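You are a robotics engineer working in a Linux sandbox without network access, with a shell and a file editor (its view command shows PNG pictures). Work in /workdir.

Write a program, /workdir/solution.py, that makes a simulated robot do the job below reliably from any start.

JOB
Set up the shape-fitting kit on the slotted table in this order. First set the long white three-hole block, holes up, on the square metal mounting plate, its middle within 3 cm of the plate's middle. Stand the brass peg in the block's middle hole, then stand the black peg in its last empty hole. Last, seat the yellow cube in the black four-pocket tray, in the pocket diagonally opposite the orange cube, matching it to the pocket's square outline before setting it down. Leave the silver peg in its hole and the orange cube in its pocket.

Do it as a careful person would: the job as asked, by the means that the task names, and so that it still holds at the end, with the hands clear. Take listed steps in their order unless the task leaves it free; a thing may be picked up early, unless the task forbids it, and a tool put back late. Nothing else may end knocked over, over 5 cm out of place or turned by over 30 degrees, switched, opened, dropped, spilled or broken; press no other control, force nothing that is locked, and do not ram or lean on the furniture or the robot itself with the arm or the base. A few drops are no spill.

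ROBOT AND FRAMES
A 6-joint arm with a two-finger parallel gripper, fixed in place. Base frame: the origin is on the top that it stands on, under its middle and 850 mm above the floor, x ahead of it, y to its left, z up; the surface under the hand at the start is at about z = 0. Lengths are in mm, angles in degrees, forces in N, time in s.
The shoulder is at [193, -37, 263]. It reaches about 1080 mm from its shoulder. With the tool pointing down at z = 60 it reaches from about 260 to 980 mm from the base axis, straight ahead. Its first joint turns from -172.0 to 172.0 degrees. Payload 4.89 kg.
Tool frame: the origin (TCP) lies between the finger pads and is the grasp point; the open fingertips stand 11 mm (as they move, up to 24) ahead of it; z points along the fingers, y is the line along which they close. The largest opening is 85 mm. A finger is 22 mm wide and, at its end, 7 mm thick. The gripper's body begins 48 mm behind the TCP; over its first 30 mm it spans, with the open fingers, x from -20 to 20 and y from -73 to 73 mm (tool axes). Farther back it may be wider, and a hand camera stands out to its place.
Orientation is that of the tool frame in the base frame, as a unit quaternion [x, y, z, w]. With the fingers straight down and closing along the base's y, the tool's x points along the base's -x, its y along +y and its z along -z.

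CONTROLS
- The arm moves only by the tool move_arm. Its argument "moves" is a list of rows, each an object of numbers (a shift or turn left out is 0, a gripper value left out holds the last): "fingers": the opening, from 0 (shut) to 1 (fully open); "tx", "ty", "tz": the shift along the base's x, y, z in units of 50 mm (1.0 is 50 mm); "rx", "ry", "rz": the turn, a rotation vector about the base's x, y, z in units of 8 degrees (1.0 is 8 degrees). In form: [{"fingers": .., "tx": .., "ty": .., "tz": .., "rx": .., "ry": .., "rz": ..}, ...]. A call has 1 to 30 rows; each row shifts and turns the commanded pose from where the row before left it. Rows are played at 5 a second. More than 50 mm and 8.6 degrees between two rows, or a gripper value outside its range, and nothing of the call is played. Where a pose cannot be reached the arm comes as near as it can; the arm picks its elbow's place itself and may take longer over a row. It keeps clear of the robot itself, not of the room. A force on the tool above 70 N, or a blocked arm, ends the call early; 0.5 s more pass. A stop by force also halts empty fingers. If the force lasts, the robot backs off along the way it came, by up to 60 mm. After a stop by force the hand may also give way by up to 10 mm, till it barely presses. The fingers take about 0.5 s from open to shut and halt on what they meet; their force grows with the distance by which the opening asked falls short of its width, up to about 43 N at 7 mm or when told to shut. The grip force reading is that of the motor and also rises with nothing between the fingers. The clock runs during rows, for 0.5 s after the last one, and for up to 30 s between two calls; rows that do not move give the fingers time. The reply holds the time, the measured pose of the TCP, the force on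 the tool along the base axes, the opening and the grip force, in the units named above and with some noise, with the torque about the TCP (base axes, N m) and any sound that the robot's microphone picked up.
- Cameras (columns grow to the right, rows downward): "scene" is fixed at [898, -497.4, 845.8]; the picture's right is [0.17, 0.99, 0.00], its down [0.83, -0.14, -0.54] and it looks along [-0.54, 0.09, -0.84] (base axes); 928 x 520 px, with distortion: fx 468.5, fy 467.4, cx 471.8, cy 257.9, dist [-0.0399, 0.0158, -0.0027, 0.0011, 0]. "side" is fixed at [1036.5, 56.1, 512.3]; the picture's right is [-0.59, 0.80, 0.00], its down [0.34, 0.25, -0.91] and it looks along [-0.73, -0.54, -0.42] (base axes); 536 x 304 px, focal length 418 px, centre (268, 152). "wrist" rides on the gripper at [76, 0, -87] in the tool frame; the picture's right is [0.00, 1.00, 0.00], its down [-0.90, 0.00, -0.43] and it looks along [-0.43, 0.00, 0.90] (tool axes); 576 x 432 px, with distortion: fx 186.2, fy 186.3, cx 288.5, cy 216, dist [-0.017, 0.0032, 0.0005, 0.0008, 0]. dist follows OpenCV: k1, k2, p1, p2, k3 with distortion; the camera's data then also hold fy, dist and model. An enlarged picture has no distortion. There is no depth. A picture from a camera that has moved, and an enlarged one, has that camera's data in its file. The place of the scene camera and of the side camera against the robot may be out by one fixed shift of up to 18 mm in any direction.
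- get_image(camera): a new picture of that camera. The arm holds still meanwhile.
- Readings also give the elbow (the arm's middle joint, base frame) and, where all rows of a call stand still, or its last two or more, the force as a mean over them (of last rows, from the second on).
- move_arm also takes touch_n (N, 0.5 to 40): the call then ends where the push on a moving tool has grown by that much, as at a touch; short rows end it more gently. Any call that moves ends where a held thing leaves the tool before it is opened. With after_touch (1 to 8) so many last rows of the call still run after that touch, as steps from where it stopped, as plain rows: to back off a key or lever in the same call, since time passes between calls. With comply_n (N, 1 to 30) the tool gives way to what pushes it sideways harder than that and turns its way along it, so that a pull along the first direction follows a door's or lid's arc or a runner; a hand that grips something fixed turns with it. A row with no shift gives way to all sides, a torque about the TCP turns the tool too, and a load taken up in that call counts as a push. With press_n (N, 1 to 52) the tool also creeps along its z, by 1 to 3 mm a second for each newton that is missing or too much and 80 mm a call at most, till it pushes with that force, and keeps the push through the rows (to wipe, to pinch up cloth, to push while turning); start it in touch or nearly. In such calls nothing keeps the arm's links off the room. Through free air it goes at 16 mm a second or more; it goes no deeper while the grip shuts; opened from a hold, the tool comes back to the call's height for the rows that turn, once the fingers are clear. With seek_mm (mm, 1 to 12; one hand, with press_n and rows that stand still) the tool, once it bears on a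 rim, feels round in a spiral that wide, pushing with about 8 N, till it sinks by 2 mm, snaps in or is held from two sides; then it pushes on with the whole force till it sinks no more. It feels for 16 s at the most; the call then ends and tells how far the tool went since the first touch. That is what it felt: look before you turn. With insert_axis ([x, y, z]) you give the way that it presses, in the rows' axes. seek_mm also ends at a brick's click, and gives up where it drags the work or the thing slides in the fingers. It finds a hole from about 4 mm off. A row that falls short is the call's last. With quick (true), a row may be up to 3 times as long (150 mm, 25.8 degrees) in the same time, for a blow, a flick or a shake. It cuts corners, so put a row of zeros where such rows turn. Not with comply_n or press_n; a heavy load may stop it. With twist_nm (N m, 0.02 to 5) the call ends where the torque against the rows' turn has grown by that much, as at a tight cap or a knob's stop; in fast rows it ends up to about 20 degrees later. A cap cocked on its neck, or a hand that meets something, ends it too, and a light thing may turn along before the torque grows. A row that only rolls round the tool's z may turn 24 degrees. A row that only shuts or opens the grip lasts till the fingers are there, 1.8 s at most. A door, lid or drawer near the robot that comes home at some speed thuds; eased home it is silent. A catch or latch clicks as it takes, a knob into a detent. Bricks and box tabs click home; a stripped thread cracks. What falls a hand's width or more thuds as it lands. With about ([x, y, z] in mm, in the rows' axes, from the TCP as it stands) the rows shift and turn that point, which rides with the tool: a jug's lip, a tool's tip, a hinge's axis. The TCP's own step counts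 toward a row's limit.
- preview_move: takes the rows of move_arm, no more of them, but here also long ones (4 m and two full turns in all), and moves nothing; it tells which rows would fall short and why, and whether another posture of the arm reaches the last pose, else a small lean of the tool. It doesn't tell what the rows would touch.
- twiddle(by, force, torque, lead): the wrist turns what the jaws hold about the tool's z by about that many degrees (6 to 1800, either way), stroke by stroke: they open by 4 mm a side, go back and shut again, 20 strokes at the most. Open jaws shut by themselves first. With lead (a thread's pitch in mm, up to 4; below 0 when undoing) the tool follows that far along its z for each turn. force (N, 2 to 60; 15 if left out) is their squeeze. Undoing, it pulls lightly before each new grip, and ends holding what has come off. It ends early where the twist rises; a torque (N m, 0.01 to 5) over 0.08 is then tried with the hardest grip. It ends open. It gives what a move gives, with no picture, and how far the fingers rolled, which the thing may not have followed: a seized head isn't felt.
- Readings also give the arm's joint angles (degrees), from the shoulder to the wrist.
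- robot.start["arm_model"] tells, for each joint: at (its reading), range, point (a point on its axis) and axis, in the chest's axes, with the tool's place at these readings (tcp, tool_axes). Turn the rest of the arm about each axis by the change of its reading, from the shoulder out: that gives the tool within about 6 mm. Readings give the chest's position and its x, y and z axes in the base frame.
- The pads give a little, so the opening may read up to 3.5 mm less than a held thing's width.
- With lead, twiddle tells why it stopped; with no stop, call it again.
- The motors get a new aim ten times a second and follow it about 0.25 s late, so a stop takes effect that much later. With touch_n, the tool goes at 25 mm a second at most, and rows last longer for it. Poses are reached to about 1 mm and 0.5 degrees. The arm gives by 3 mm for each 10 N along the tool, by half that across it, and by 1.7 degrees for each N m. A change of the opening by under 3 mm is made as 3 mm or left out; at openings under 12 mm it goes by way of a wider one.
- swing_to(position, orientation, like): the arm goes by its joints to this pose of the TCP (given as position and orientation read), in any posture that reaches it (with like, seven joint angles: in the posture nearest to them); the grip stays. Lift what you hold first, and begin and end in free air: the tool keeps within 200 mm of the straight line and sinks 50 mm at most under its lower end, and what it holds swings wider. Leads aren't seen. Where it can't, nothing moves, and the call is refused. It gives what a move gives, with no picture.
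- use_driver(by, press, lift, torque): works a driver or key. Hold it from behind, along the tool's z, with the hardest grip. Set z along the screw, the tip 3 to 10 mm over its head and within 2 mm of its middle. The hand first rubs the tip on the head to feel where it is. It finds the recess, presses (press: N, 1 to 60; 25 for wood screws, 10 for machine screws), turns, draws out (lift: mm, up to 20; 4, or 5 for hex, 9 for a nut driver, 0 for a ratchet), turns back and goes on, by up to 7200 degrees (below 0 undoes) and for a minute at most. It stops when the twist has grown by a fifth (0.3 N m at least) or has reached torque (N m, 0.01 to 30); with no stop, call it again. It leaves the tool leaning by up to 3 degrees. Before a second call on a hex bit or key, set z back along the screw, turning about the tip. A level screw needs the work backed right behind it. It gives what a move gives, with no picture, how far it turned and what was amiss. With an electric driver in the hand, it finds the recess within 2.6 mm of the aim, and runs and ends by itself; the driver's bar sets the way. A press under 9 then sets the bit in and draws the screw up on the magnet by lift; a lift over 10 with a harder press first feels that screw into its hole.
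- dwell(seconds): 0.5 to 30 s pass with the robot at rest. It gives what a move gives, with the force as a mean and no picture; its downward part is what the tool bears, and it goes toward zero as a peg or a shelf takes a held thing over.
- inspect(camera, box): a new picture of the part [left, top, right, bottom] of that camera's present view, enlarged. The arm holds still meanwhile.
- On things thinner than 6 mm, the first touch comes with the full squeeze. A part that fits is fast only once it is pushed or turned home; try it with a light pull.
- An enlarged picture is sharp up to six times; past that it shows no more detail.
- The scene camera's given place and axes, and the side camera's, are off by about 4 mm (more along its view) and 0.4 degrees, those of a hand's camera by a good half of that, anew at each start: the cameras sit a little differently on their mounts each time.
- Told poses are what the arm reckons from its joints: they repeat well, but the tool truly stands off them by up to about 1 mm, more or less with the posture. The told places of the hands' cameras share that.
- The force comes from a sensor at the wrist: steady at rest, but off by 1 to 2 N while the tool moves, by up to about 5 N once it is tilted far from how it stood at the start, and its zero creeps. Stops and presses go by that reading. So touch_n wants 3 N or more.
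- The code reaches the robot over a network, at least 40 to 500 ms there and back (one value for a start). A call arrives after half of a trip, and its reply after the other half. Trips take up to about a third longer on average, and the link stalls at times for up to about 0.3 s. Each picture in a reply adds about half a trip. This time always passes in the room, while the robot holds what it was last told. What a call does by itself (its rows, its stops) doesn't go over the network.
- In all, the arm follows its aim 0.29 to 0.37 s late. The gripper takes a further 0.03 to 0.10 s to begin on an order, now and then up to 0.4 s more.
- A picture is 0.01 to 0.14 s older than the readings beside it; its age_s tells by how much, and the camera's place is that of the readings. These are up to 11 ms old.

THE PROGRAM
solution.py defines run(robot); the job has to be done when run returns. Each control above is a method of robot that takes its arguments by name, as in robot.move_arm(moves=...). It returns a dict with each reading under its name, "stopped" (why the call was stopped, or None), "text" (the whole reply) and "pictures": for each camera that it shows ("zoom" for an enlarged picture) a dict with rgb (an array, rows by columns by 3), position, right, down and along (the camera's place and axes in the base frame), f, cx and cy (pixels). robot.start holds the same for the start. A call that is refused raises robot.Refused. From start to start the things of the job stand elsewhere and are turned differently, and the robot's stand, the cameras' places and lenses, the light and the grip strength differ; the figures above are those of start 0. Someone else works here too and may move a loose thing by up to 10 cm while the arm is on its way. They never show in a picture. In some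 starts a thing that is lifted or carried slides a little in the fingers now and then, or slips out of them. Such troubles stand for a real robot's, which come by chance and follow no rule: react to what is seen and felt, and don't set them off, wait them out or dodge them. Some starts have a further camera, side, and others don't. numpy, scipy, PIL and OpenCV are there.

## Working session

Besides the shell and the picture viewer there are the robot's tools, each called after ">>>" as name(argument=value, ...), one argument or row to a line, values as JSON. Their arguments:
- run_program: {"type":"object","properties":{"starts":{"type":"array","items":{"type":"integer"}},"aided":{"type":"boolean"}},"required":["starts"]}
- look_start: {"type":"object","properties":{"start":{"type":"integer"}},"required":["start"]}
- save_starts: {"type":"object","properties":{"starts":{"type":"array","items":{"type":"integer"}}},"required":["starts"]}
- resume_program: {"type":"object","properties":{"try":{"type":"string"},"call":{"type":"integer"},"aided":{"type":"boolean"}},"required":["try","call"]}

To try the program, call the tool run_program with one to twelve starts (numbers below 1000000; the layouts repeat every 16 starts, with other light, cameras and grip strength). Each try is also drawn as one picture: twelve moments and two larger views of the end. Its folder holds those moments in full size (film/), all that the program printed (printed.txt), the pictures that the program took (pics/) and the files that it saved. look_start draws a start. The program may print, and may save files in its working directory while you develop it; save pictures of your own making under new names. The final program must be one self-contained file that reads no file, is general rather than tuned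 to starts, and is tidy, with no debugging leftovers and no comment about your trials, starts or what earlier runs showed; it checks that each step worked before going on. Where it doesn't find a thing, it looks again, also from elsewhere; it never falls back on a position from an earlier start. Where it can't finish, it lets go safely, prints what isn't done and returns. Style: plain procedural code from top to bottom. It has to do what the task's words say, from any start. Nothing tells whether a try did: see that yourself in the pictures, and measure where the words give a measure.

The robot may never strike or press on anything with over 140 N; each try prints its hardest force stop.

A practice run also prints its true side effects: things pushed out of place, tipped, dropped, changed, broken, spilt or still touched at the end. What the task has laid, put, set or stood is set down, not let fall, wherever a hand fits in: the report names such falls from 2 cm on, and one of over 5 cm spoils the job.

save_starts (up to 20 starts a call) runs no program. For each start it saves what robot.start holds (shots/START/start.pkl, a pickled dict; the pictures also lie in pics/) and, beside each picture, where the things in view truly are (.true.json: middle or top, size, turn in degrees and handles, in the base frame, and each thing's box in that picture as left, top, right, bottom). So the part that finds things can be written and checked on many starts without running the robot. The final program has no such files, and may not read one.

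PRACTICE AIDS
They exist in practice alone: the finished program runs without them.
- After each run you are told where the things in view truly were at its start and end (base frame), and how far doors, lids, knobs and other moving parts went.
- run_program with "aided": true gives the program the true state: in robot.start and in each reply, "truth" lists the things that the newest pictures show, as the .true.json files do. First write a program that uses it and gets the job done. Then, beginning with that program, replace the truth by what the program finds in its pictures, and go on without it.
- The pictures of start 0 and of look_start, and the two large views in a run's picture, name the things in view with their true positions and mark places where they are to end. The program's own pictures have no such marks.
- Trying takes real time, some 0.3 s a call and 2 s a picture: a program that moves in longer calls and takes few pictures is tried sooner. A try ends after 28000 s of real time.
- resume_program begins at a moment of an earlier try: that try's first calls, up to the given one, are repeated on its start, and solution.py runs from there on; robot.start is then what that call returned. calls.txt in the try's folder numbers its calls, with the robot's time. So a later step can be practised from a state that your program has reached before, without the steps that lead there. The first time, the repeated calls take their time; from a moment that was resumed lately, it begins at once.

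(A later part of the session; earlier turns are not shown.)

>>> run_program(
  starts=[607,608,609,610,611,612,613,614,615,616,617,618],
)

```text
start 607: the program ran to its end; ended at 388 s after 176 calls; force stops 0; side effects: none; picture: runs/027_start607/film.png
truly, at the start (base frame, mm): peg block middle [383.0, -506.0, 15.0], turned 90.0 degrees; mounting plate top [215.0, -551.0, 15.0], turned 90.0 degrees; brass peg middle [325.0, -200.0, 30.0], turned 90.0 degrees; peg block's middle hole top [383.0, -506.0, 5.0], turned 90.0 degrees; plastic peg middle [494.0, -411.0, 30.0], turned -47.0 degrees; peg block's right hole top [383.0, -461.0, 5.0], turned 90.0 degrees; yellow cube middle [715.0, -573.0, 25.0], turned -80.0 degrees; pallet's back right pocket top [516.0, -520.0, 4.0], turned 90.0 degrees; aluminium peg middle [383.0, -551.0, 35.0], turned 90.0 degrees; cube pallet middle [545.0, -550.0, 9.0], turned 90.0 degrees; orange cube middle [575.0, -579.0, 29.0], turned 90.0 degrees; red cube middle [202.0, -824.0, 25.0], turned 68.0 degrees
truly, at the end (base frame, mm): peg block middle [215.0, -552.0, 30.0], turned 90.0 degrees; mounting plate top [215.0, -551.0, 15.0], turned 90.0 degrees; brass peg middle [215.0, -552.0, 50.0], turned 60.0 degrees; peg block's middle hole top [215.0, -552.0, 20.0], turned 90.0 degrees; plastic peg middle [216.0, -506.0, 50.0], turned -78.0 degrees; peg block's right hole top [215.0, -507.0, 20.0], turned 90.0 degrees; yellow cube middle [515.0, -520.0, 29.0], turned -90.0 degrees; pallet's back right pocket top [516.0, -520.0, 4.0], turned 90.0 degrees; aluminium peg middle [215.0, -596.0, 50.0], turned 90.0 degrees; red cube middle [202.0, -824.0, 25.0], turned 68.0 degrees; cube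 pallet middle [545.0, -550.0, 9.0], turned 90.0 degrees; orange cube middle [575.0, -579.0, 29.0], turned 90.0 degrees
truly, parts that move: feeder power switch turns from -12 (shut) to 12 (open) degrees: -12 at the start, -12 to -12 on the way, -12 at the end; hopper lid turns from 0 (shut) to 110 (open) degrees: -0 at the start, -0 to -0 on the way, -0 at the end; pendant power button slides from 0 (shut) to 2 (open) mm: -0 at the start, -0 to -0 on the way, -0 at the end; emergency stop button slides from 0 (shut) to 5 (open) mm: 0 at the start, 0 to 0 on the way, 0 at the end
The block is in place.
The brass peg is in place.
The black peg is in place.
The yellow cube is in place.
The kit is set up.

start 608: the program ran to its end; ended at 361 s after 184 calls; force stops 0; side effects: none; picture: runs/027_start608/film.png
truly, at the start (base frame, mm): peg block middle [278.0, -364.0, 15.0], turned 90.0 degrees; mounting plate top [215.0, -552.0, 15.0], turned 90.0 degrees; brass peg middle [325.0, -200.0, 30.0], turned 90.0 degrees; peg block's middle hole top [278.0, -364.0, 5.0], turned 90.0 degrees; plastic peg middle [653.0, -449.0, 30.0], turned -37.0 degrees; peg block's right hole top [278.0, -319.0, 5.0], turned 90.0 degrees; yellow cube middle [724.0, -532.0, 25.0], turned -13.0 degrees; pallet's back right pocket top [516.0, -521.0, 4.0], turned 90.0 degrees; aluminium peg middle [278.0, -409.0, 35.0], turned 90.0 degrees; cube pallet middle [545.0, -550.0, 9.0], turned 90.0 degrees; feeder power switch middle [571.0, -192.0, 115.0], turned to -12.0 degrees (shut -12.0, open 12.0)
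truly, at the end (base frame, mm): peg block middle [215.0, -552.0, 30.0], turned 90.0 degrees; mounting plate top [215.0, -552.0, 15.0], turned 90.0 degrees; brass peg middle [216.0, -552.0, 50.0], turned 60.0 degrees; peg block's middle hole top [215.0, -552.0, 20.0], turned 90.0 degrees; plastic peg middle [215.0, -506.0, 50.0], turned -81.0 degrees; peg block's right hole top [215.0, -507.0, 20.0], turned 90.0 degrees; yellow cube middle [515.0, -520.0, 29.0], turned -90.0 degrees; pallet's back right pocket top [515.0, -521.0, 4.0], turned 90.0 degrees; aluminium peg middle [215.0, -597.0, 50.0], turned 90.0 degrees; cube pallet middle [545.0, -550.0, 9.0], turned 90.0 degrees; red cube middle [202.0, -824.0, 25.0], turned 68.0 degrees; orange cube middle [574.0, -580.0, 29.0], turned 90.0 degrees
truly, parts that move: feeder power switch turns from -12 (shut) to 12 (open) degrees: -12 at the start, -12 to -12 on the way, -12 at the end; hopper lid turns from 0 (shut) to 110 (open) degrees: -0 at the start, -0 to -0 on the way, -0 at the end; pendant power button slides from 0 (shut) to 2 (open) mm: -0 at the start, -0 to -0 on the way, -0 at the end; emergency stop button slides from 0 (shut) to 5 (open) mm: 0 at the start, 0 to 0 on the way, 0 at the end
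The block is in place.
The brass peg is in place.
The black peg is in place.
The yellow cube is in place.
The kit is set up.

start 609: the program ran to its end; ended at 352 s after 182 calls; force stops 0; side effects: none; picture: runs/027_start609/film.png
truly, at the start (base frame, mm): peg block middle [437.0, -161.0, 15.0], turned 90.0 degrees; mounting plate top [215.0, -552.0, 15.0], turned 90.0 degrees; brass peg middle [325.0, -200.0, 30.0], turned 90.0 degrees; peg block's middle hole top [437.0, -161.0, 5.0], turned 90.0 degrees; plastic peg middle [558.0, -310.0, 30.0], turned -71.0 degrees; peg block's right hole top [437.0, -116.0, 5.0], turned 90.0 degrees; yellow cube middle [651.0, -635.0, 25.0], turned -2.0 degrees; pallet's back right pocket top [516.0, -521.0, 4.0], turned 90.0 degrees; aluminium peg middle [437.0, -206.0, 35.0], turned 90.0 degrees; cube pallet middle [545.0, -550.0, 9.0], turned 90.0 degrees; feeder power switch middle [571.0, -192.0, 115.0], turned to -12.0 degrees (shut -12.0, open 12.0)
truly, at the end (base frame, mm): peg block middle [214.0, -553.0, 30.0], turned 90.0 degrees; mounting plate top [215.0, -552.0, 15.0], turned 90.0 degrees; brass peg middle [215.0, -553.0, 50.0], turned 59.0 degrees; peg block's middle hole top [214.0, -553.0, 20.0], turned 90.0 degrees; plastic peg middle [215.0, -509.0, 50.0], turned 154.0 degrees; peg block's right hole top [214.0, -508.0, 20.0], turned 90.0 degrees; yellow cube middle [515.0, -521.0, 29.0], turned -90.0 degrees; pallet's back right pocket top [516.0, -521.0, 4.0], turned 90.0 degrees; aluminium peg middle [214.0, -597.0, 50.0], turned 90.0 degrees; red cube middle [202.0, -824.0, 25.0], turned 68.0 degrees; cube pallet middle [545.0, -550.0, 9.0], turned 90.0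 degrees; orange cube middle [575.0, -580.0, 29.0], turned 90.0 degrees
truly, parts that move: feeder power switch turns from -12 (shut) to 12 (open) degrees: -12 at the start, -12 to -12 on the way, -12 at the end; hopper lid turns from 0 (shut) to 110 (open) degrees: -0 at the start, -0 to -0 on the way, -0 at the end; pendant power button slides from 0 (shut) to 2 (open) mm: -0 at the start, -0 to -0 on the way, -0 at the end; emergency stop button slides from 0 (shut) to 5 (open) mm: 0 at the start, 0 to 0 on the way, 0 at the end
The block is in place.
The brass peg is in place.
The black peg is in place.
The yellow cube is in place.
The kit is set up.

start 610: the program ran to its end; ended at 373 s after 179 calls; force stops 0; side effects: none; picture: runs/027_start610/film.png
truly, at the start (base frame, mm): peg block middle [309.0, -425.0, 15.0], turned 0.0 degrees; mounting plate top [248.0, -215.0, 15.0], turned 0.0 degrees; brass peg middle [600.0, -325.0, 30.0], turned 0.0 degrees; peg block's middle hole top [309.0, -425.0, 5.0], turned 0.0 degrees; plastic peg middle [448.0, -649.0, 30.0], turned -3.0 degrees; peg block's right hole top [354.0, -425.0, 5.0], turned 0.0 degrees; yellow cube middle [101.0, -863.0, 25.0], turned -156.0 degrees; pallet's back right pocket top [279.0, -516.0, 4.0], turned 0.0 degrees
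truly, at the end (base frame, mm): peg block middle [248.0, -215.0, 30.0], turned 0.0 degrees; mounting plate top [248.0, -215.0, 15.0], turned 0.0 degrees; brass peg middle [248.0, -214.0, 50.0], turned -134.0 degrees; peg block's middle hole top [248.0, -215.0, 20.0], turned 0.0 degrees; plastic peg middle [294.0, -214.0, 50.0], turned -152.0 degrees; peg block's right hole top [293.0, -215.0, 20.0], turned 0.0 degrees; yellow cube middle [280.0, -516.0, 29.0], turned -180.0 degrees; pallet's back right pocket top [280.0, -516.0, 4.0], turned 0.0 degrees; aluminium peg middle [203.0, -215.0, 50.0], turned 0.0 degrees; red cube middle [-24.0, -202.0, 25.0], turned -22.0 degrees
truly, parts that move: feeder power switch turns from -12 (shut) to 12 (open) degrees: -12 at the start, -12 to -12 on the way, -12 at the end; hopper lid turns from 0 (shut) to 110 (open) degrees: -0 at the start, -0 to -0 on the way, -0 at the end; pendant power button slides from 0 (shut) to 2 (open) mm: -0 at the start, -0 to -0 on the way, -0 at the end; emergency stop button slides from 0 (shut) to 5 (open) mm: 0 at the start, 0 to 0 on the way, 0 at the end; reset button slides from 0 (shut) to 4 (open) mm: -0 at the start, -0 to -0 on the way, -0 at the end; controller main switch turns from 0 (shut) to 90 (open) degrees: 90 at the start, 90 to 90 on the way, 90 at the end
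The block is in place.
The brass peg is in place.
The black peg is in place.
The yellow cube is in place.
The kit is set up.

start 611: the program ran to its end; ended at 339 s after 180 calls; force stops 0; side effects: none; picture: runs/027_start611/film.png
truly, at the start (base frame, mm): peg block middle [586.0, 99.0, 15.0], turned 135.0 degrees; mounting plate top [542.0, -238.0, 15.0], turned 135.0 degrees; brass peg middle [371.0, 88.0, 30.0], turned 135.0 degrees; peg block's middle hole top [586.0, 99.0, 5.0], turned 135.0 degrees; plastic peg middle [486.0, 139.0, 30.0], turned -107.0 degrees; peg block's right hole top [555.0, 131.0, 5.0], turned 135.0 degrees; yellow cube middle [1033.0, -114.0, 25.0], turned -159.0 degrees; pallet's back right pocket top [733.0, -4.0, 4.0], turned 135.0 degrees; aluminium peg middle [618.0, 68.0, 35.0], turned 135.0 degrees; feeder power switch middle [539.0, 268.0, 115.0], turned to -12.0 degrees (shut -12.0, open 12.0); cube pallet middle [774.0, -4.0, 9.0], turned 135.0 degrees; orange cube middle [816.0, -4.0, 29.0], turned 135.0 degrees; socket screw middle [556.0, 306.0, 104.0], turned -142.0 degrees; hopper lid middle [583.0, 340.0, 148.0], turned to -0.0 degrees (shut 0.0, open 110.0); socket screw middle [560.0, 352.0, 104.0], turned 170.0 degrees; screw feeder middle [595.0, 353.0, 75.0], turned 135.0 degrees
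truly, at the end (base frame, mm): peg block middle [543.0, -238.0, 30.0], turned 135.0 degrees; mounting plate top [542.0, -238.0, 15.0], turned 135.0 degrees; brass peg middle [543.0, -238.0, 50.0], turned 105.0 degrees; peg block's middle hole top [543.0, -238.0, 20.0], turned 135.0 degrees; plastic peg middle [512.0, -207.0, 50.0], turned -152.0 degrees; peg block's right hole top [511.0, -206.0, 20.0], turned 135.0 degrees; yellow cube middle [732.0, -4.0, 29.0], turned -45.0 degrees; pallet's back right pocket top [733.0, -4.0, 4.0], turned 135.0 degrees; aluminium peg middle [575.0, -270.0, 50.0], turned 135.0 degrees; cube pallet middle [774.0, -4.0, 9.0], turned 135.0 degrees; red cube middle [725.0, -440.0, 25.0], turned 113.0 degrees; orange cube middle [816.0, -4.0, 29.0], turned 135.0 degrees
truly, parts that move: feeder power switch turns from -12 (shut) to 12 (open) degrees: -12 at the start, -12 to -12 on the way, -12 at the end; hopper lid turns from 0 (shut) to 110 (open) degrees: -0 at the start, -0 to -0 on the way, -0 at the end; emergency stop button slides from 0 (shut) to 5 (open) mm: 0 at the start, 0 to 0 on the way, 0 at the end
The block is in place.
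The brass peg is in place.
The black peg is in place.
The yellow cube is in place.
The kit is set up.

start 612: the program ran to its end; ended at 707 s after 368 calls; force stops 0; side effects: none; picture: runs/027_start612/film.png
truly, at the start (base frame, mm): peg block middle [541.0, -150.0, 15.0], turned 0.0 degrees; mounting plate top [348.0, -215.0, 15.0], turned 0.0 degrees; brass peg middle [700.0, -325.0, 30.0], turned 0.0 degrees; peg block's middle hole top [541.0, -150.0, 5.0], turned 0.0 degrees; plastic peg middle [758.0, -439.0, 30.0], turned -18.0 degrees; peg block's right hole top [586.0, -150.0, 5.0], turned 0.0 degrees; yellow cube middle [77.0, -714.0, 25.0], turned 23.0 degrees; pallet's back right pocket top [379.0, -516.0, 4.0], turned 0.0 degrees; aluminium peg middle [496.0, -150.0, 35.0], turned 0.0 degrees
truly, at the end (base frame, mm): peg block middle [349.0, -215.0, 30.0], turned 0.0 degrees; mounting plate top [348.0, -215.0, 15.0], turned 0.0 degrees; brass peg middle [349.0, -215.0, 50.0], turned -134.0 degrees; peg block's middle hole top [349.0, -215.0, 20.0], turned 0.0 degrees; plastic peg middle [394.0, -215.0, 50.0], turned -152.0 degrees; peg block's right hole top [394.0, -215.0, 20.0], turned 0.0 degrees; yellow cube middle [380.0, -515.0, 29.0], turned 0.0 degrees; pallet's back right pocket top [379.0, -516.0, 4.0], turned 0.0 degrees; orange cube middle [320.0, -575.0, 29.0], turned 0.0 degrees; cube pallet middle [350.0, -545.0, 9.0], turned 0.0 degrees; hopper lid middle [728.0, -653.0, 148.0], turned to -0.0 degrees (shut 0.0, open 110.0); socket screw middle [724.0, -610.0, 104.0], turned 83.0 degrees; socket screw middle [753.0, -645.0, 104.0], turned 35.0 degrees; aluminium peg middle [304.0, -215.0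, 50.0], turned 0.0 degrees; screw feeder middle [728.0, -670.0, 75.0], turned 0.0 degrees
truly, parts that move: hopper lid turns from 0 (shut) to 110 (open) degrees: -0 at the start, -0 to -0 on the way, -0 at the end; feeder power switch turns from -12 (shut) to 12 (open) degrees: -12 at the start, -12 to -12 on the way, -12 at the end; emergency stop button slides from 0 (shut) to 5 (open) mm: 0 at the start, 0 to 0 on the way, 0 at the end; pendant power button slides from 0 (shut) to 2 (open) mm: -0 at the start, -0 to -0 on the way, -0 at the end; upper table drawer slides from 0 (shut) to 360 (open) mm: 0 at the start, 0 to 0 on the way, 0 at the end; lower table drawer slides from 0 (shut) to 360 (open) mm: 0 at the start, 0 to 0 on the way, 0 at the end
The block is in place.
The brass peg is in place.
The black peg is in place.
The yellow cube is in place.
Trouble: the brass peg was not found.
Trouble: the brass peg is not where it was.
Trouble: the brass peg is not where it was.
Trouble: no way was found to take hold of the brass peg.
Trouble: no way was found to take hold of the brass peg.
Not done: brass peg.

start 613: the program ran to its end; ended at 902 s after 426 calls; force stops 0; side effects: none; picture: runs/027_start613/film.png
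truly, at the start (base frame, mm): peg block middle [351.0, -475.0, 15.0], turned 90.0 degrees; mounting plate top [215.0, -551.0, 15.0], turned 90.0 degrees; brass peg middle [325.0, -200.0, 30.0], turned 90.0 degrees; peg block's middle hole top [351.0, -475.0, 5.0], turned 90.0 degrees; plastic peg middle [440.0, -357.0, 30.0], turned 164.0 degrees; peg block's right hole top [351.0, -430.0, 5.0], turned 90.0 degrees; yellow cube middle [439.0, -765.0, 25.0], turned -58.0 degrees; pallet's back right pocket top [516.0, -520.0, 4.0], turned 90.0 degrees; feeder power switch middle [571.0, -191.0, 115.0], turned to -12.0 degrees (shut -12.0, open 12.0); hopper lid middle [653.0, -171.0, 148.0], turned to -0.0 degrees (shut 0.0, open 110.0); socket screw middle [610.0, -176.0, 104.0], turned 173.0 degrees; socket screw middle [645.0, -147.0, 104.0], turned 125.0 degrees; socket screw middle [654.0, -201.0, 104.0], turned 95.0 degrees; screw feeder middle [670.0, -171.0, 75.0], turned 90.0 degrees; feeder cord middle [555.0, -70.0, 14.0]; feeder plug middle [702.0, -60.0, 29.0], turned 90.0 degrees
truly, at the end (base frame, mm): peg block middle [215.0, -552.0, 30.0], turned 90.0 degrees; mounting plate top [215.0, -551.0, 15.0], turned 90.0 degrees; brass peg middle [216.0, -551.0, 50.0], turned -169.0 degrees; peg block's middle hole top [215.0, -552.0, 20.0], turned 90.0 degrees; plastic peg middle [214.0, -507.0, 50.0], turned 135.0 degrees; peg block's right hole top [215.0, -507.0, 20.0], turned 90.0 degrees; yellow cube middle [516.0, -520.0, 29.0], turned -90.0 degrees; pallet's back right pocket top [516.0, -520.0, 4.0], turned 90.0 degrees; aluminium peg middle [216.0, -597.0, 50.0], turned 90.0 degrees; cube pallet middle [545.0, -550.0, 9.0], turned 90.0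 degrees; red cube middle [202.0, -824.0, 25.0], turned 68.0 degrees; orange cube middle [575.0, -579.0, 29.0], turned 90.0 degrees
truly, parts that move: feeder power switch turns from -12 (shut) to 12 (open) degrees: -12 at the start, -12 to -12 on the way, -12 at the end; hopper lid turns from 0 (shut) to 110 (open) degrees: -0 at the start, -0 to -0 on the way, -0 at the end
The block is in place.
Trouble: the brass peg slipped out of the fingers.
Trouble: the brass peg slipped out of the fingers.
Trouble: the brass peg slipped out of the fingers.
Trouble: the brass peg slipped out of the fingers.
The brass peg was put down, to be taken afresh.
Trouble: the brass peg slipped out of the fingers.
The brass peg was put down, to be taken afresh.
The brass peg was put down, to be taken afresh.
The brass peg is in place.
The black peg is in place.
The yellow cube is in place.
The kit is set up.

start 614: the program ran to its end; ended at 693 s after 340 calls; force stops 0; side effects: none; picture: runs/027_start614/film.png
truly, at the start (base frame, mm): peg block middle [552.0, -229.0, 15.0], turned 0.0 degrees; mounting plate top [248.0, -215.0, 15.0], turned 0.0 degrees; brass peg middle [600.0, -325.0, 30.0], turned 0.0 degrees; peg block's middle hole top [552.0, -229.0, 5.0], turned 0.0 degrees; plastic peg middle [399.0, -454.0, 30.0], turned 62.0 degrees; peg block's right hole top [597.0, -229.0, 5.0], turned 0.0 degrees; yellow cube middle [199.0, -684.0, 25.0], turned -101.0 degrees; pallet's back right pocket top [279.0, -516.0, 4.0], turned 0.0 degrees; blue cube middle [-49.0, -575.0, 25.0], turned 3.0 degrees; orange cube middle [220.0, -575.0, 29.0], turned 0.0 degrees; cube pallet middle [250.0, -545.0, 9.0], turned 0.0 degrees; red cube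 middle [-24.0, -202.0, 25.0], turned -22.0 degrees; white cube middle [-173.0, -277.0, 25.0], turned -25.0 degrees; blue cube middle [-124.0, -196.0, 25.0], turned 12.0 degrees
truly, at the end (base frame, mm): peg block middle [248.0, -215.0, 30.0], turned 0.0 degrees; mounting plate top [248.0, -215.0, 15.0], turned 0.0 degrees; brass peg middle [249.0, -215.0, 50.0], turned 116.0 degrees; peg block's middle hole top [248.0, -215.0, 20.0], turned 0.0 degrees; plastic peg middle [294.0, -215.0, 50.0], turned -58.0 degrees; peg block's right hole top [293.0, -215.0, 20.0], turned 0.0 degrees; yellow cube middle [280.0, -516.0, 29.0], turned -89.0 degrees; pallet's back right pocket top [280.0, -516.0, 4.0], turned 0.0 degrees; aluminium peg middle [203.0, -215.0, 50.0], turned 0.0 degrees; red cube middle [-24.0, -202.0, 25.0], turned -22.0 degrees
truly, parts that move: feeder power switch turns from -12 (shut) to 12 (open) degrees: -12 at the start, -12 to -12 on the way, -12 at the end; hopper lid turns from 0 (shut) to 110 (open) degrees: -0 at the start, -0 to -0 on the way, -0 at the end; emergency stop button slides from 0 (shut) to 5 (open) mm: 0 at the start, 0 to 0 on the way, 0 at the end; pendant power button slides from 0 (shut) to 2 (open) mm: -0 at the start, -0 to -0 on the way, -0 at the end
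The block is in place.
Trouble: the brass peg slipped out of the fingers.
Trouble: the brass peg slipped out of the fingers.
The brass peg was put down, to be taken afresh.
Trouble: the brass peg slipped out of the fingers.
The brass peg was put down, to be taken afresh.
The brass peg is in place.
The black peg is in place.
The yellow cube is in place.
The kit is set up.

start 615: the program ran to its end; ended at 378 s after 187 calls; force stops 0; side effects: none; picture: runs/027_start615/film.png
truly, at the start (base frame, mm): peg block middle [378.0, -403.0, 15.0], turned 90.0 degrees; mounting plate top [215.0, -551.0, 15.0], turned 90.0 degrees; brass peg middle [325.0, -200.0, 30.0], turned 90.0 degrees; peg block's middle hole top [378.0, -403.0, 5.0], turned 90.0 degrees; plastic peg middle [450.0, -116.0, 30.0], turned -156.0 degrees; peg block's right hole top [378.0, -358.0, 5.0], turned 90.0 degrees; yellow cube middle [761.0, -715.0, 25.0], turned 124.0 degrees; pallet's back right pocket top [516.0, -520.0, 4.0], turned 90.0 degrees; feeder power switch middle [571.0, -191.0, 115.0], turned to -12.0 degrees (shut -12.0, open 12.0); feeder cord middle [555.0, -70.0, 14.0]; hopper lid middle [653.0, -171.0, 148.0], turned to -0.0 degrees (shut 0.0, open 110.0); socket screw middle [654.0, -201.0, 104.0], turned 95.0 degrees; feeder plug middle [702.0, -60.0, 29.0], turned 90.0 degrees; screw feeder middle [670.0, -171.0, 75.0], turned 90.0 degrees
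truly, at the end (base frame, mm): peg block middle [215.0, -551.0, 30.0], turned 90.0 degrees; mounting plate top [215.0, -551.0, 15.0], turned 90.0 degrees; brass peg middle [215.0, -550.0, 50.0], turned 60.0 degrees; peg block's middle hole top [215.0, -551.0, 20.0], turned 90.0 degrees; plastic peg middle [215.0, -507.0, 50.0], turned 144.0 degrees; peg block's right hole top [215.0, -506.0, 20.0], turned 90.0 degrees; yellow cube middle [516.0, -520.0, 29.0], turned 90.0 degrees; pallet's back right pocket top [516.0, -520.0, 4.0], turned 90.0 degrees; aluminium peg middle [215.0, -596.0, 50.0], turned 90.0 degrees; red cube middle [202.0, -824.0, 25.0], turned 68.0 degrees; cube pallet middle [545.0, -550.0, 9.0], turned 90.0 degrees; orange cube middle [575.0, -579.0, 29.0], turned 90.0 degrees
truly, parts that move: feeder power switch turns from -12 (shut) to 12 (open) degrees: -12 at the start, -12 to -12 on the way, -12 at the end; hopper lid turns from 0 (shut) to 110 (open) degrees: -0 at the start, -0 to -0 on the way, -0 at the end; emergency stop button slides from 0 (shut) to 5 (open) mm: 0 at the start, 0 to 0 on the way, 0 at the end
The block is in place.
The brass peg is in place.
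The black peg is in place.
The yellow cube is in place.
The kit is set up.

start 616: the program ran to its end; ended at 347 s after 183 calls; force stops 0; side effects: none; picture: runs/027_start616/film.png
truly, at the start (base frame, mm): peg block middle [337.0, -231.0, 15.0], turned 90.0 degrees; mounting plate top [165.0, -551.0, 15.0], turned 90.0 degrees; brass peg middle [275.0, -200.0, 30.0], turned 90.0 degrees; peg block's middle hole top [337.0, -231.0, 5.0], turned 90.0 degrees; plastic peg middle [597.0, -476.0, 30.0], turned 131.0 degrees; peg block's right hole top [337.0, -186.0, 5.0], turned 90.0 degrees; yellow cube middle [625.0, -584.0, 25.0], turned 102.0 degrees; pallet's back right pocket top [466.0, -520.0, 4.0], turned 90.0 degrees; aluminium peg middle [337.0, -276.0, 35.0], turned 90.0 degrees; feeder power switch middle [521.0, -191.0, 115.0], turned to -12.0 degrees (shut -12.0, open 12.0); socket screw middle [560.0, -176.0, 104.0], turned 173.0 degrees; hopper lid middle [603.0, -171.0, 148.0], turned to -0.0 degrees (shut 0.0, open 110.0); socket screw middle [604.0, -201.0, 104.0], turned 95.0 degrees; socket screw middle [595.0, -147.0, 104.0], turned 125.0 degrees; cube pallet middle [495.0, -550.0, 9.0], turned 90.0 degrees; screw feeder middle [620.0, -171.0, 75.0], turned 90.0 degrees
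truly, at the end (base frame, mm): peg block middle [165.0, -552.0, 30.0], turned 90.0 degrees; mounting plate top [165.0, -551.0, 15.0], turned 90.0 degrees; brass peg middle [165.0, -551.0, 50.0], turned 75.0 degrees; peg block's middle hole top [165.0, -552.0, 20.0], turned 90.0 degrees; plastic peg middle [164.0, -507.0, 50.0], turned 86.0 degrees; peg block's right hole top [165.0, -507.0, 20.0], turned 90.0 degrees; yellow cube middle [465.0, -520.0, 29.0], turned 90.0 degrees; pallet's back right pocket top [466.0, -520.0, 4.0], turned 90.0 degrees; aluminium peg middle [164.0, -597.0, 50.0], turned 90.0 degrees; red cube middle [152.0, -824.0, 25.0], turned 68.0 degrees; cube pallet middle [495.0, -550.0, 9.0], turned 90.0 degrees; orange cube middle [525.0, -579.0, 29.0], turned 90.0 degrees
truly, parts that move: feeder power switch turns from -12 (shut) to 12 (open) degrees: -12 at the start, -12 to -12 on the way, -12 at the end; hopper lid turns from 0 (shut) to 110 (open) degrees: -0 at the start, -0 to -0 on the way, -0 at the end; emergency stop button slides from 0 (shut) to 5 (open) mm: 0 at the start, 0 to 0 on the way, 0 at the end
The block is in place.
The brass peg is in place.
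The black peg is in place.
The yellow cube is in place.
The kit is set up.

start 617: the program ran to its end; ended at 358 s after 185 calls; force stops 0; side effects: none; picture: runs/027_start617/film.png
truly, at the start (base frame, mm): peg block middle [463.0, -171.0, 15.0], turned 0.0 degrees; mounting plate top [248.0, -215.0, 15.0], turned 0.0 degrees; brass peg middle [600.0, -325.0, 30.0], turned 0.0 degrees; peg block's middle hole top [463.0, -171.0, 5.0], turned 0.0 degrees; plastic peg middle [653.0, -459.0, 30.0], turned 74.0 degrees; peg block's right hole top [508.0, -171.0, 5.0], turned 0.0 degrees; yellow cube middle [68.0, -861.0, 25.0], turned -138.0 degrees; pallet's back right pocket top [279.0, -516.0, 4.0], turned 0.0 degrees; aluminium peg middle [418.0, -171.0, 35.0], turned 0.0 degrees; feeder power switch middle [608.0, -571.0, 115.0], turned to -12.0 degrees (shut -12.0, open 12.0)
truly, at the end (base frame, mm): peg block middle [249.0, -215.0, 30.0], turned 0.0 degrees; mounting plate top [248.0, -215.0, 15.0], turned 0.0 degrees; brass peg middle [250.0, -215.0, 50.0], turned -135.0 degrees; peg block's middle hole top [249.0, -215.0, 20.0], turned 0.0 degrees; plastic peg middle [294.0, -215.0, 50.0], turned -45.0 degrees; peg block's right hole top [294.0, -215.0, 20.0], turned 0.0 degrees; yellow cube middle [280.0, -516.0, 29.0], turned -90.0 degrees; pallet's back right pocket top [280.0, -516.0, 4.0], turned 0.0 degrees; aluminium peg middle [204.0, -215.0, 50.0], turned 0.0 degrees; red cube middle [-24.0, -202.0, 25.0], turned -22.0 degrees
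truly, parts that move: feeder power switch turns from -12 (shut) to 12 (open) degrees: -12 at the start, -12 to -12 on the way, -12 at the end; hopper lid turns from 0 (shut) to 110 (open) degrees: -0 at the start, -0 to -0 on the way, -0 at the end; pendant power button slides from 0 (shut) to 2 (open) mm: -0 at the start, -0 to -0 on the way, -0 at the end; emergency stop button slides from 0 (shut) to 5 (open) mm: 0 at the start, 0 to 0 on the way, 0 at the end; upper table drawer slides from 0 (shut) to 360 (open) mm: 0 at the start, 0 to 0 on the way, 0 at the end; lower table drawer slides from 0 (shut) to 360 (open) mm: 0 at the start, 0 to 0 on the way, 0 at the end
The block is in place.
The brass peg is in place.
The black peg is in place.
The yellow cube is in place.
The kit is set up.

start 618: the program ran to its end; ended at 382 s after 187 calls; force stops 0; side effects: none; picture: runs/027_start618/film.png
truly, at the start (base frame, mm): peg block middle [804.0, 170.0, 15.0], turned 45.0 degrees; mounting plate top [398.0, 94.0, 15.0], turned 45.0 degrees; brass peg middle [725.0, 265.0, 30.0], turned 45.0 degrees; peg block's middle hole top [804.0, 170.0, 5.0], turned 45.0 degrees; plastic peg middle [958.0, -107.0, 30.0], turned -1.0 degrees; peg block's right hole top [836.0, 202.0, 5.0], turned 45.0 degrees; yellow cube middle [518.0, -562.0, 25.0], turned 6.0 degrees; pallet's back right pocket top [633.0, -96.0, 4.0], turned 45.0 degrees; orange cube middle [633.0, -180.0, 29.0], turned 45.0 degrees; blue cube middle [442.0, -370.0, 25.0], turned 48.0 degrees; cube pallet middle [633.0, -138.0, 9.0], turned 45.0 degrees; red cube middle [196.0, -89.0, 25.0], turned 23.0 degrees; drilled aluminium bar middle [831.0, -342.0, 6.0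], turned 45.0 degrees; white cube middle [144.0, -247.0, 25.0], turned 20.0 degrees
truly, at the end (base frame, mm): peg block middle [398.0, 95.0, 30.0], turned 45.0 degrees; mounting plate top [398.0, 94.0, 15.0], turned 45.0 degrees; brass peg middle [398.0, 95.0, 50.0], turned -105.0 degrees; peg block's middle hole top [398.0, 95.0, 20.0], turned 45.0 degrees; plastic peg middle [430.0, 127.0, 50.0], turned -75.0 degrees; peg block's right hole top [430.0, 127.0, 20.0], turned 45.0 degrees; yellow cube middle [633.0, -97.0, 29.0], turned 45.0 degrees; pallet's back right pocket top [633.0, -96.0, 4.0], turned 45.0 degrees; aluminium peg middle [367.0, 63.0, 50.0], turned 45.0 degrees; red cube middle [196.0, -89.0, 25.0], turned 23.0 degrees
truly, parts that move: feeder power switch turns from -12 (shut) to 12 (open) degrees: -12 at the start, -12 to -12 on the way, -12 at the end; hopper lid turns from 0 (shut) to 110 (open) degrees: -0 at the start, -0 to -0 on the way, -0 at the end; emergency stop button slides from 0 (shut) to 5 (open) mm: 0 at the start, 0 to 0 on the way, 0 at the end; pendant power button slides from 0 (shut) to 2 (open) mm: -0 at the start, -0 to -0 on the way, -0 at the end; reset button slides from 0 (shut) to 4 (open) mm: -0 at the start, -0 to -0 on the way, -0 at the end
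The block is in place.
The brass peg is in place.
The black peg is in place.
The yellow cube is in place.
The kit is set up.
```

```bash
cd /workdir; ls; ls runs | tail -15; cat runs/027_start612/printed.txt | tail -30; wc -l src/*.py
```

```text
a.pkl
aided1.py
b.pkl
build.sh
cand_v2.py
cand_v3.py
cand_v4.py
cand_v5.py
cand_v6.py
close.pkl
dev.py
devhook.py
good_v1.py
mont.py
o0.txt
o1.txt
o2.txt
pics
runs
shots
show.sh
solution.py
src
src_v1
src_v2
src_v3
src_v4
src_v5
src_v6
start0
stock_419.pkl
stock_513.pkl
t1.py
t10.py
t11.py
t2.py
t20.py
t21.py
t22.py
t23.py
t24.py
t25.py
t26.py
t27.py
t28.py
t29.py
t3.py
t30.py
t31.py
t32.py
t33.py
t34.py
t35.py
t36.py
t37.py
t38.py
t39.py
t4.py
t40.py
t41.py
t42.py
t43.py
t44.py
t5.py
t6.py
t7.py
t8.py
t9.py
util.py
v1_dev.py
v2_dev.py
v3_looking.py
026_start547
026_start548
026_start550
027_start607
027_start608
027_start609
027_start610
027_start611
027_start612
027_start613
027_start614
027_start615
027_start616
027_start617
027_start618
The block is in place.
The brass peg is in place.
The black peg is in place.
The yellow cube is in place.
Trouble: the brass peg was not found.
Trouble: the brass peg is not where it was.
Trouble: the brass peg is not where it was.
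Trouble: no way was found to take hold of the brass peg.
Trouble: no way was found to take hold of the brass peg.
Not done: brass peg.
  235 src/a_model.py
  236 src/b_vision.py
  214 src/c_motion.py
  210 src/d_looking.py
  329 src/e_job.py
 1224 total
```

```bash
cd /workdir; cat src/d_looking.py
```

```text
# ---------------------------------------------------------------- looking

def take_view(state, things=(), margin=15):
    """A picture from the hand's camera, enlarged round the things if any are given."""
    robot, (position, axes), lens = state["robot"], hand_of(state), state["lens"]
    covers = gripper_boxes(position, axes, state["reading"]["finger_gap"])[:-1]
    if state["held"]:
        covers.append(box_of(held_thing(state)))
    if not things:
        return make_view(robot.get_image(camera="wrist")["pictures"]["wrist"], state["correction"], covers)
    points = np.vstack([centre + surface_points(-half - margin * (X + Y), half + margin * (X + Y)) @ turned.T
                        for centre, turned, half in map(box_of, things)])
    whole = np.array(lens["image"].shape[1::-1])
    pixels = np.clip(project(lens, (points - position) @ axes), 0, whole)
    size = whole * np.clip(((np.ptp(pixels, axis=0) + 8) / whole).max(), 1 / 6, 1)
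    corner = np.clip((pixels.min(0) + pixels.max(0) - size) / 2, 0, whole - size)
    box = [int(value) for value in (*corner, *(corner + size))]
    return make_view(robot.inspect(camera="wrist", box=box)["pictures"]["zoom"], state["correction"], covers)


def view_from_above(state, thing, side, height=200, margin=15, swivel=0):
    """Take the hand over the thing, some way to one side of it, and take a picture of it."""
    centre = thing["centre"]
    bearing, radius = angle_of(centre - SHOULDER), np.hypot(*(centre - SHOULDER)[:2])
    pose = np.r_[0, 0, height, bearing + swivel, np.interp(radius, (800, 1000), (0, 20))]
    ray, eye = tool_axes(pose) @ (-0.17, 0, 1), pose[:3] + tool_axes(pose) @ state["lens"]["eye"]
    pose[:2] = (centre - eye - ray * (centre - eye)[2] / ray[2] + side * heading(pose[3] + 90))[:2]
    pose[:2] += max(0, 330 - np.hypot(*(pose[:3] - SHOULDER)[:2])) * heading(bearing)[:2]
    travel(state, within_reach(pose))
    set_gap(state, 85)
    return take_view(state, [thing], margin)


def survey(state):
    """Pictures of all the table within reach, round where the scene camera points, and their middle."""
    scene, again, views = state["robot"].start["pictures"]["scene"], state["surveys"] % 2, []
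    state["surveys"] += 1
    eye, along = np.array(scene["position"]), np.array(scene["along"])
    aim = angle_of(eye - along * eye[2] / along[2] - SHOULDER)
    rings = ((400, 300, 0, 4), (620, 300, 0, 5), (840, 300, 10, 6), (900, 400, 22, 5))
    for ring, (radius, height, tilt, count) in enumerate(rings):
        lowest = BASE_RANGE[0] + 4 + np.degrees(np.arcsin(WRIST_OFFSET / radius))
        bearings = np.linspace(max(aim - 50 - 15 * again, lowest), aim + 50 + 15 * again, count + 2 * again)
        for bearing in bearings[::(-1) ** ring]:
            place = SHOULDER + (radius + 40 * again) * heading(bearing)
            travel(state, within_reach(np.r_[place[:2], height - 50 * again, bearing, tilt]))
            views.append(take_view(state))
    return views, SHOULDER + 450 * heading(aim)


def calibrate(state, guess):
    """Fit the plate and the camera's place on the hand together, from pictures taken from several sides."""
    views = [view_from_above(state, guess, 0, height, 25, swivel)
             for swivel, height in ((-120, 260), (-50, 200), (30, 260), (100, 200))]
    follow(state, [raised(pose_of(state), -80)])
    views.append(take_view(state, [guess]))
    fits = []
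    for yaw in (0, 90):
        for back in (0, -7, 7):
            change = np.r_[back * Z, 0, 0, 0]
            plate = fit(dict(guess, axes=guess["axes"] @ turn(yaw)), [shifted_view(view, change) for view in views],
                        (8, 8, 0, 0, 0, 5), reach=8, calibrate=True)
            fits.append(dict(plate, correction=plate["correction"] + change))
    return max(fits, key=lambda plate: plate["score"])


def take_stock(state):
    """Find the plate, calibrate on it, and note where the other parts and the things in the way are."""
    views, middle = survey(state)
    plates = (calibrate(state, guess) for guess in search("plate", views, middle, 800, covers=[SLAB])[:3])
    plate = next((plate for plate in plates if plate["score"] > 0.6), None)
    if plate is None:
        raise LookupError("the mounting plate was not found")
    state["correction"], state["things"]["plate"] = plate["correction"], plate
    views = [shifted_view(view, plate["correction"]) for view in views]
    state["first_views"] = views
    state["clutter"] += [(plate["centre"] + plate["axes"] @ (x, y, 10), plate["axes"], np.array([7, 7, 3]))
                         for x, y in PLATE_SCREWS]
    for feeder in [box for box in search("feeder", views, middle, 800, covers=[SLAB]) if box["merit"] > 0.7][:1]:
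        foot, state["tallest"] = feeder["centre"] * (1, 1, 0), 60.0
        state["clutter"].append((foot + 75 * Z, feeder["axes"], np.array([78, 61, 75])))
        state["doubtful"] += [(foot + 50 * Z, feeder["axes"], np.array([125, 61, 50])),
                              (foot + 30 * Z, feeder["axes"], np.array([90, 130, 30]))]
    for name in ("tray", "block", "yellow cube", "brass peg", "black peg"):
        for thing in search(name, views, middle, 800, tries=8, covers=obstacles(state))[:1]:
            state["things"][name] = thing
    state["clutter"] += [box_of(cube) for cube in search("spare cube", views, middle, 800, tries=8,
                                                         covers=obstacles(state)) if cube["merit"] > 0.8]
    marks = [middle[:2]] + [thing["centre"][:2] for thing in state["things"].values()]
    state["spots"] = bare_spots(views, np.array(marks))


def settle(guess, views, covers, nudges=(0.0,)):
    """Fit a part as resting level, or as leaning if that suits the pictures clearly better."""
    level = max((fit(dict(guess, centre=guess["centre"] + nudge), views, (6, 6, 0, 0, 0, 6), covers=covers)
                 for nudge in nudges), key=lambda thing: thing["score"])
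    leaning = fit(level, views, (4, 4, 6, 8, 8, 4), covers=covers)
    return leaning if leaning["score"] > level["score"] + 0.1 and lowest_point(leaning) > -3 else level


def tipped(thing):
    """Guesses for a part that lies askew on something: tipped over each of its top's edges and corners."""
    centre, axes, half = box_of(thing)
    guesses = []
    for way in (heading(angle) for angle in range(0, 360, 45)):
        pivot = centre + axes @ (half * (np.round(way) + Z))
        swing = Rotation.from_rotvec(axes @ np.cross(way, Z) * 9 / (half @ abs(np.round(way)))).as_matrix()
        guesses += [thing_at(thing["name"], pivot + swing @ (centre - pivot) + up * Z, swing @ axes) for up in (0, 12)]
    return guesses


def fit_contents(holder, names, views, covers):
    """The named parts, each fitted from its seat in the holder."""
    seats = [seated(name, holder) for name in names]
    return [settle(seat, views, covers + [box_of(other) for other in seats + [holder] if other is not seat])
            for seat in seats]


def fit_filled(holder, names, views, covers):
    """The holder, turned the way that suits its contents, and these; one that is out of its seat scores nothing."""
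    ways = [dict(holder, axes=holder["axes"] @ turn(yaw))
            for yaw in range(0, 360, 90 if holder["name"] == "tray" else 180)]
    holder, parts = max(((way, fit_contents(way, names, views, covers)) for way in ways),
                        key=lambda option: sum(part["score"] for part in option[1]
                                               if part["score"] > 0.4 and sits_in(part, option[0], 9)))
    guesses = [holder] + [dict(holder, centre=holder["centre"] + (part["centre"] - seat["centre"]) * (1, 1, 0))
                          for part, seat in zip(parts, (seated(name, holder) for name in names))]
    holder = max((settle(guess, views, covers + [box_of(part) for part in parts]) for guess in guesses),
                 key=lambda thing: thing["score"])
    return holder, [dict(part, score=part["score"] * sits_in(part, holder))
                    for part in fit_contents(holder, names, views, covers)]


def confirm(state, guess, least):
    """Look closely from two sides, and remember the part, with what sits in it, if it is there."""
    name = guess["name"]
    contents = sorted({FITTED[name], *riders(state, name)}) if name in FITTED else []
    views = [view_from_above(state, guess, side, margin=35) for side in (-70, 70)]
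    covers = obstacles(state, name, *contents)
    thing, parts = settle(guess, views, covers, (0 * X, 4 * X, -4 * X, 4 * Y, -4 * Y)), []
    if thing["score"] < least and name in ("block", "yellow cube"):
        fits = [fit(tip, views, (6, 6, 6, 8, 8, 5), covers=covers) for tip in tipped(thing)]
        thing = max([thing] + [tip for tip in fits if lowest_point(tip) > -3], key=lambda found: found["score"])
    if contents:
        thing, parts = fit_filled(thing, contents, views, covers)
    scores = {part["name"]: part["score"] for part in [thing] + parts}
    emptied = name == "block" and state["latest"] and scores[name] > 0.8 and scores["silver peg"] < 0.4
    telling = max(scores.values()) if name == "tray" else scores[name]  # the tray shows less well than its cubes
    if not emptied and (telling < least or min(scores[name], scores[FITTED.get(name, name)]) < 0.4):
        return False
    if emptied and thing["axes"][:, 0] @ state["things"][name]["axes"][:, 0] < 0:
        thing["axes"] = thing["axes"] @ turn(180)
    for part in parts:
        if part["score"] > 0.5 or part["name"] == FITTED[name] and not emptied:
            state["things"][part["name"]] = part
        elif part["name"] != FITTED[name]:
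            state["things"][part["name"]] = dict(part, centre=part["centre"] + 25 * Z)
        elif in_seat(state, part["name"]):
            del state["things"][part["name"]]
    state["things"][name], state["latest"] = thing, name
    return True


def candidates(state, name, views, middle, span):
    """Where the part may be: on the table or on a holder, and if it is a peg, standing or lying."""
    covers, places = obstacles(state, name, *riders(state, name)), [(middle, span, 0.0, 8)]
    for holder in state["things"].values():
        part = PARTS[holder["name"]]
        if "depth" in part and holder["name"] != name and np.linalg.norm(holder["centre"] - middle) < span + 100:
            top = holder["centre"][2] + part["size"][2] / 2
            places += [(holder["centre"], 0.6 * part["size"][0], floor, 3) for floor in {top, top - part["depth"]}]
    earlier = state["first_views"] if name == "silver peg" else ()  # grey on grey, it only shows as a change
    found = [guess for centre, reach, floor, tries in places for lying in {False, PARTS[name]["shape"] == "peg"}
             for guess in search(name, views, centre, reach, floor, lying, tries, covers, earlier)]
    return sorted([guess for guess in found if guess["score"] > 0.15], key=lambda guess: -guess["merit"])[:4]


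def locate(state, name):
    """Find the part afresh: where it was last seen, else round about there, else anywhere on the table."""
    last = state["things"].get(name)
    if last:
        if confirm(state, last, 0.65):
            return
        views = [view_from_above(state, dict(last, centre=last["centre"] + out * heading(angle_of(last["centre"]))),
                                 side, 260, 170) for out, side in ((-70, 90), (70, 90), (70, -90), (-70, -90))]
        if any(confirm(state, guess, 0.6) for guess in candidates(state, name, views, last["centre"], 230)):
            return
    if not any(confirm(state, guess, 0.55) for guess in candidates(state, name, *survey(state), 800)):
        raise LookupError(f"the {name} was not found")


def measure_grip(state, view):
    """Fit the held part in the picture, and note its new place if it has slid or swung in the fingers."""
    thing, view = held_thing(state), dict(view, covers=view["covers"][:-1])
    position, axes = hand_of(state)
    frame, pads = turn(pose_of(state)[3]), position + 11 * axes[:, 2]
    seen = fit(thing, [view], (0.5, 0.6, 3, 0, 1, 0.5), frame, reach=3)
    swung = np.degrees(Rotation.from_matrix(seen["axes"] @ thing["axes"].T).magnitude())
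    if seen["score"] < 0.8 or np.linalg.norm(seen["centre"] - thing["centre"]) > 2 or swung > 2:
        swings = [frame @ turn(0, angle) @ frame.T for angle in (0, -7, 7, -16, 16, -28, 28)]
        guesses = [thing_at(thing["name"], pads + swing @ (thing["centre"] - pads) - drop * Z, swing @ thing["axes"])
                   for swing in swings for drop in (0, 5, 10, 16)]
        fits = [fit(guess, [view], (1.5, 0.6, 4, 0, 4, 0.5), frame, reach=4) for guess in guesses]
        seen = max([dict(seen, score=seen["score"] + 0.03)] + fits, key=lambda found: found["score"])
        if seen["score"] < 0.5:
            return state["held"]
        state["held"] = in_tool_frame(state, seen)
    return in_tool_frame(state, seen)
```

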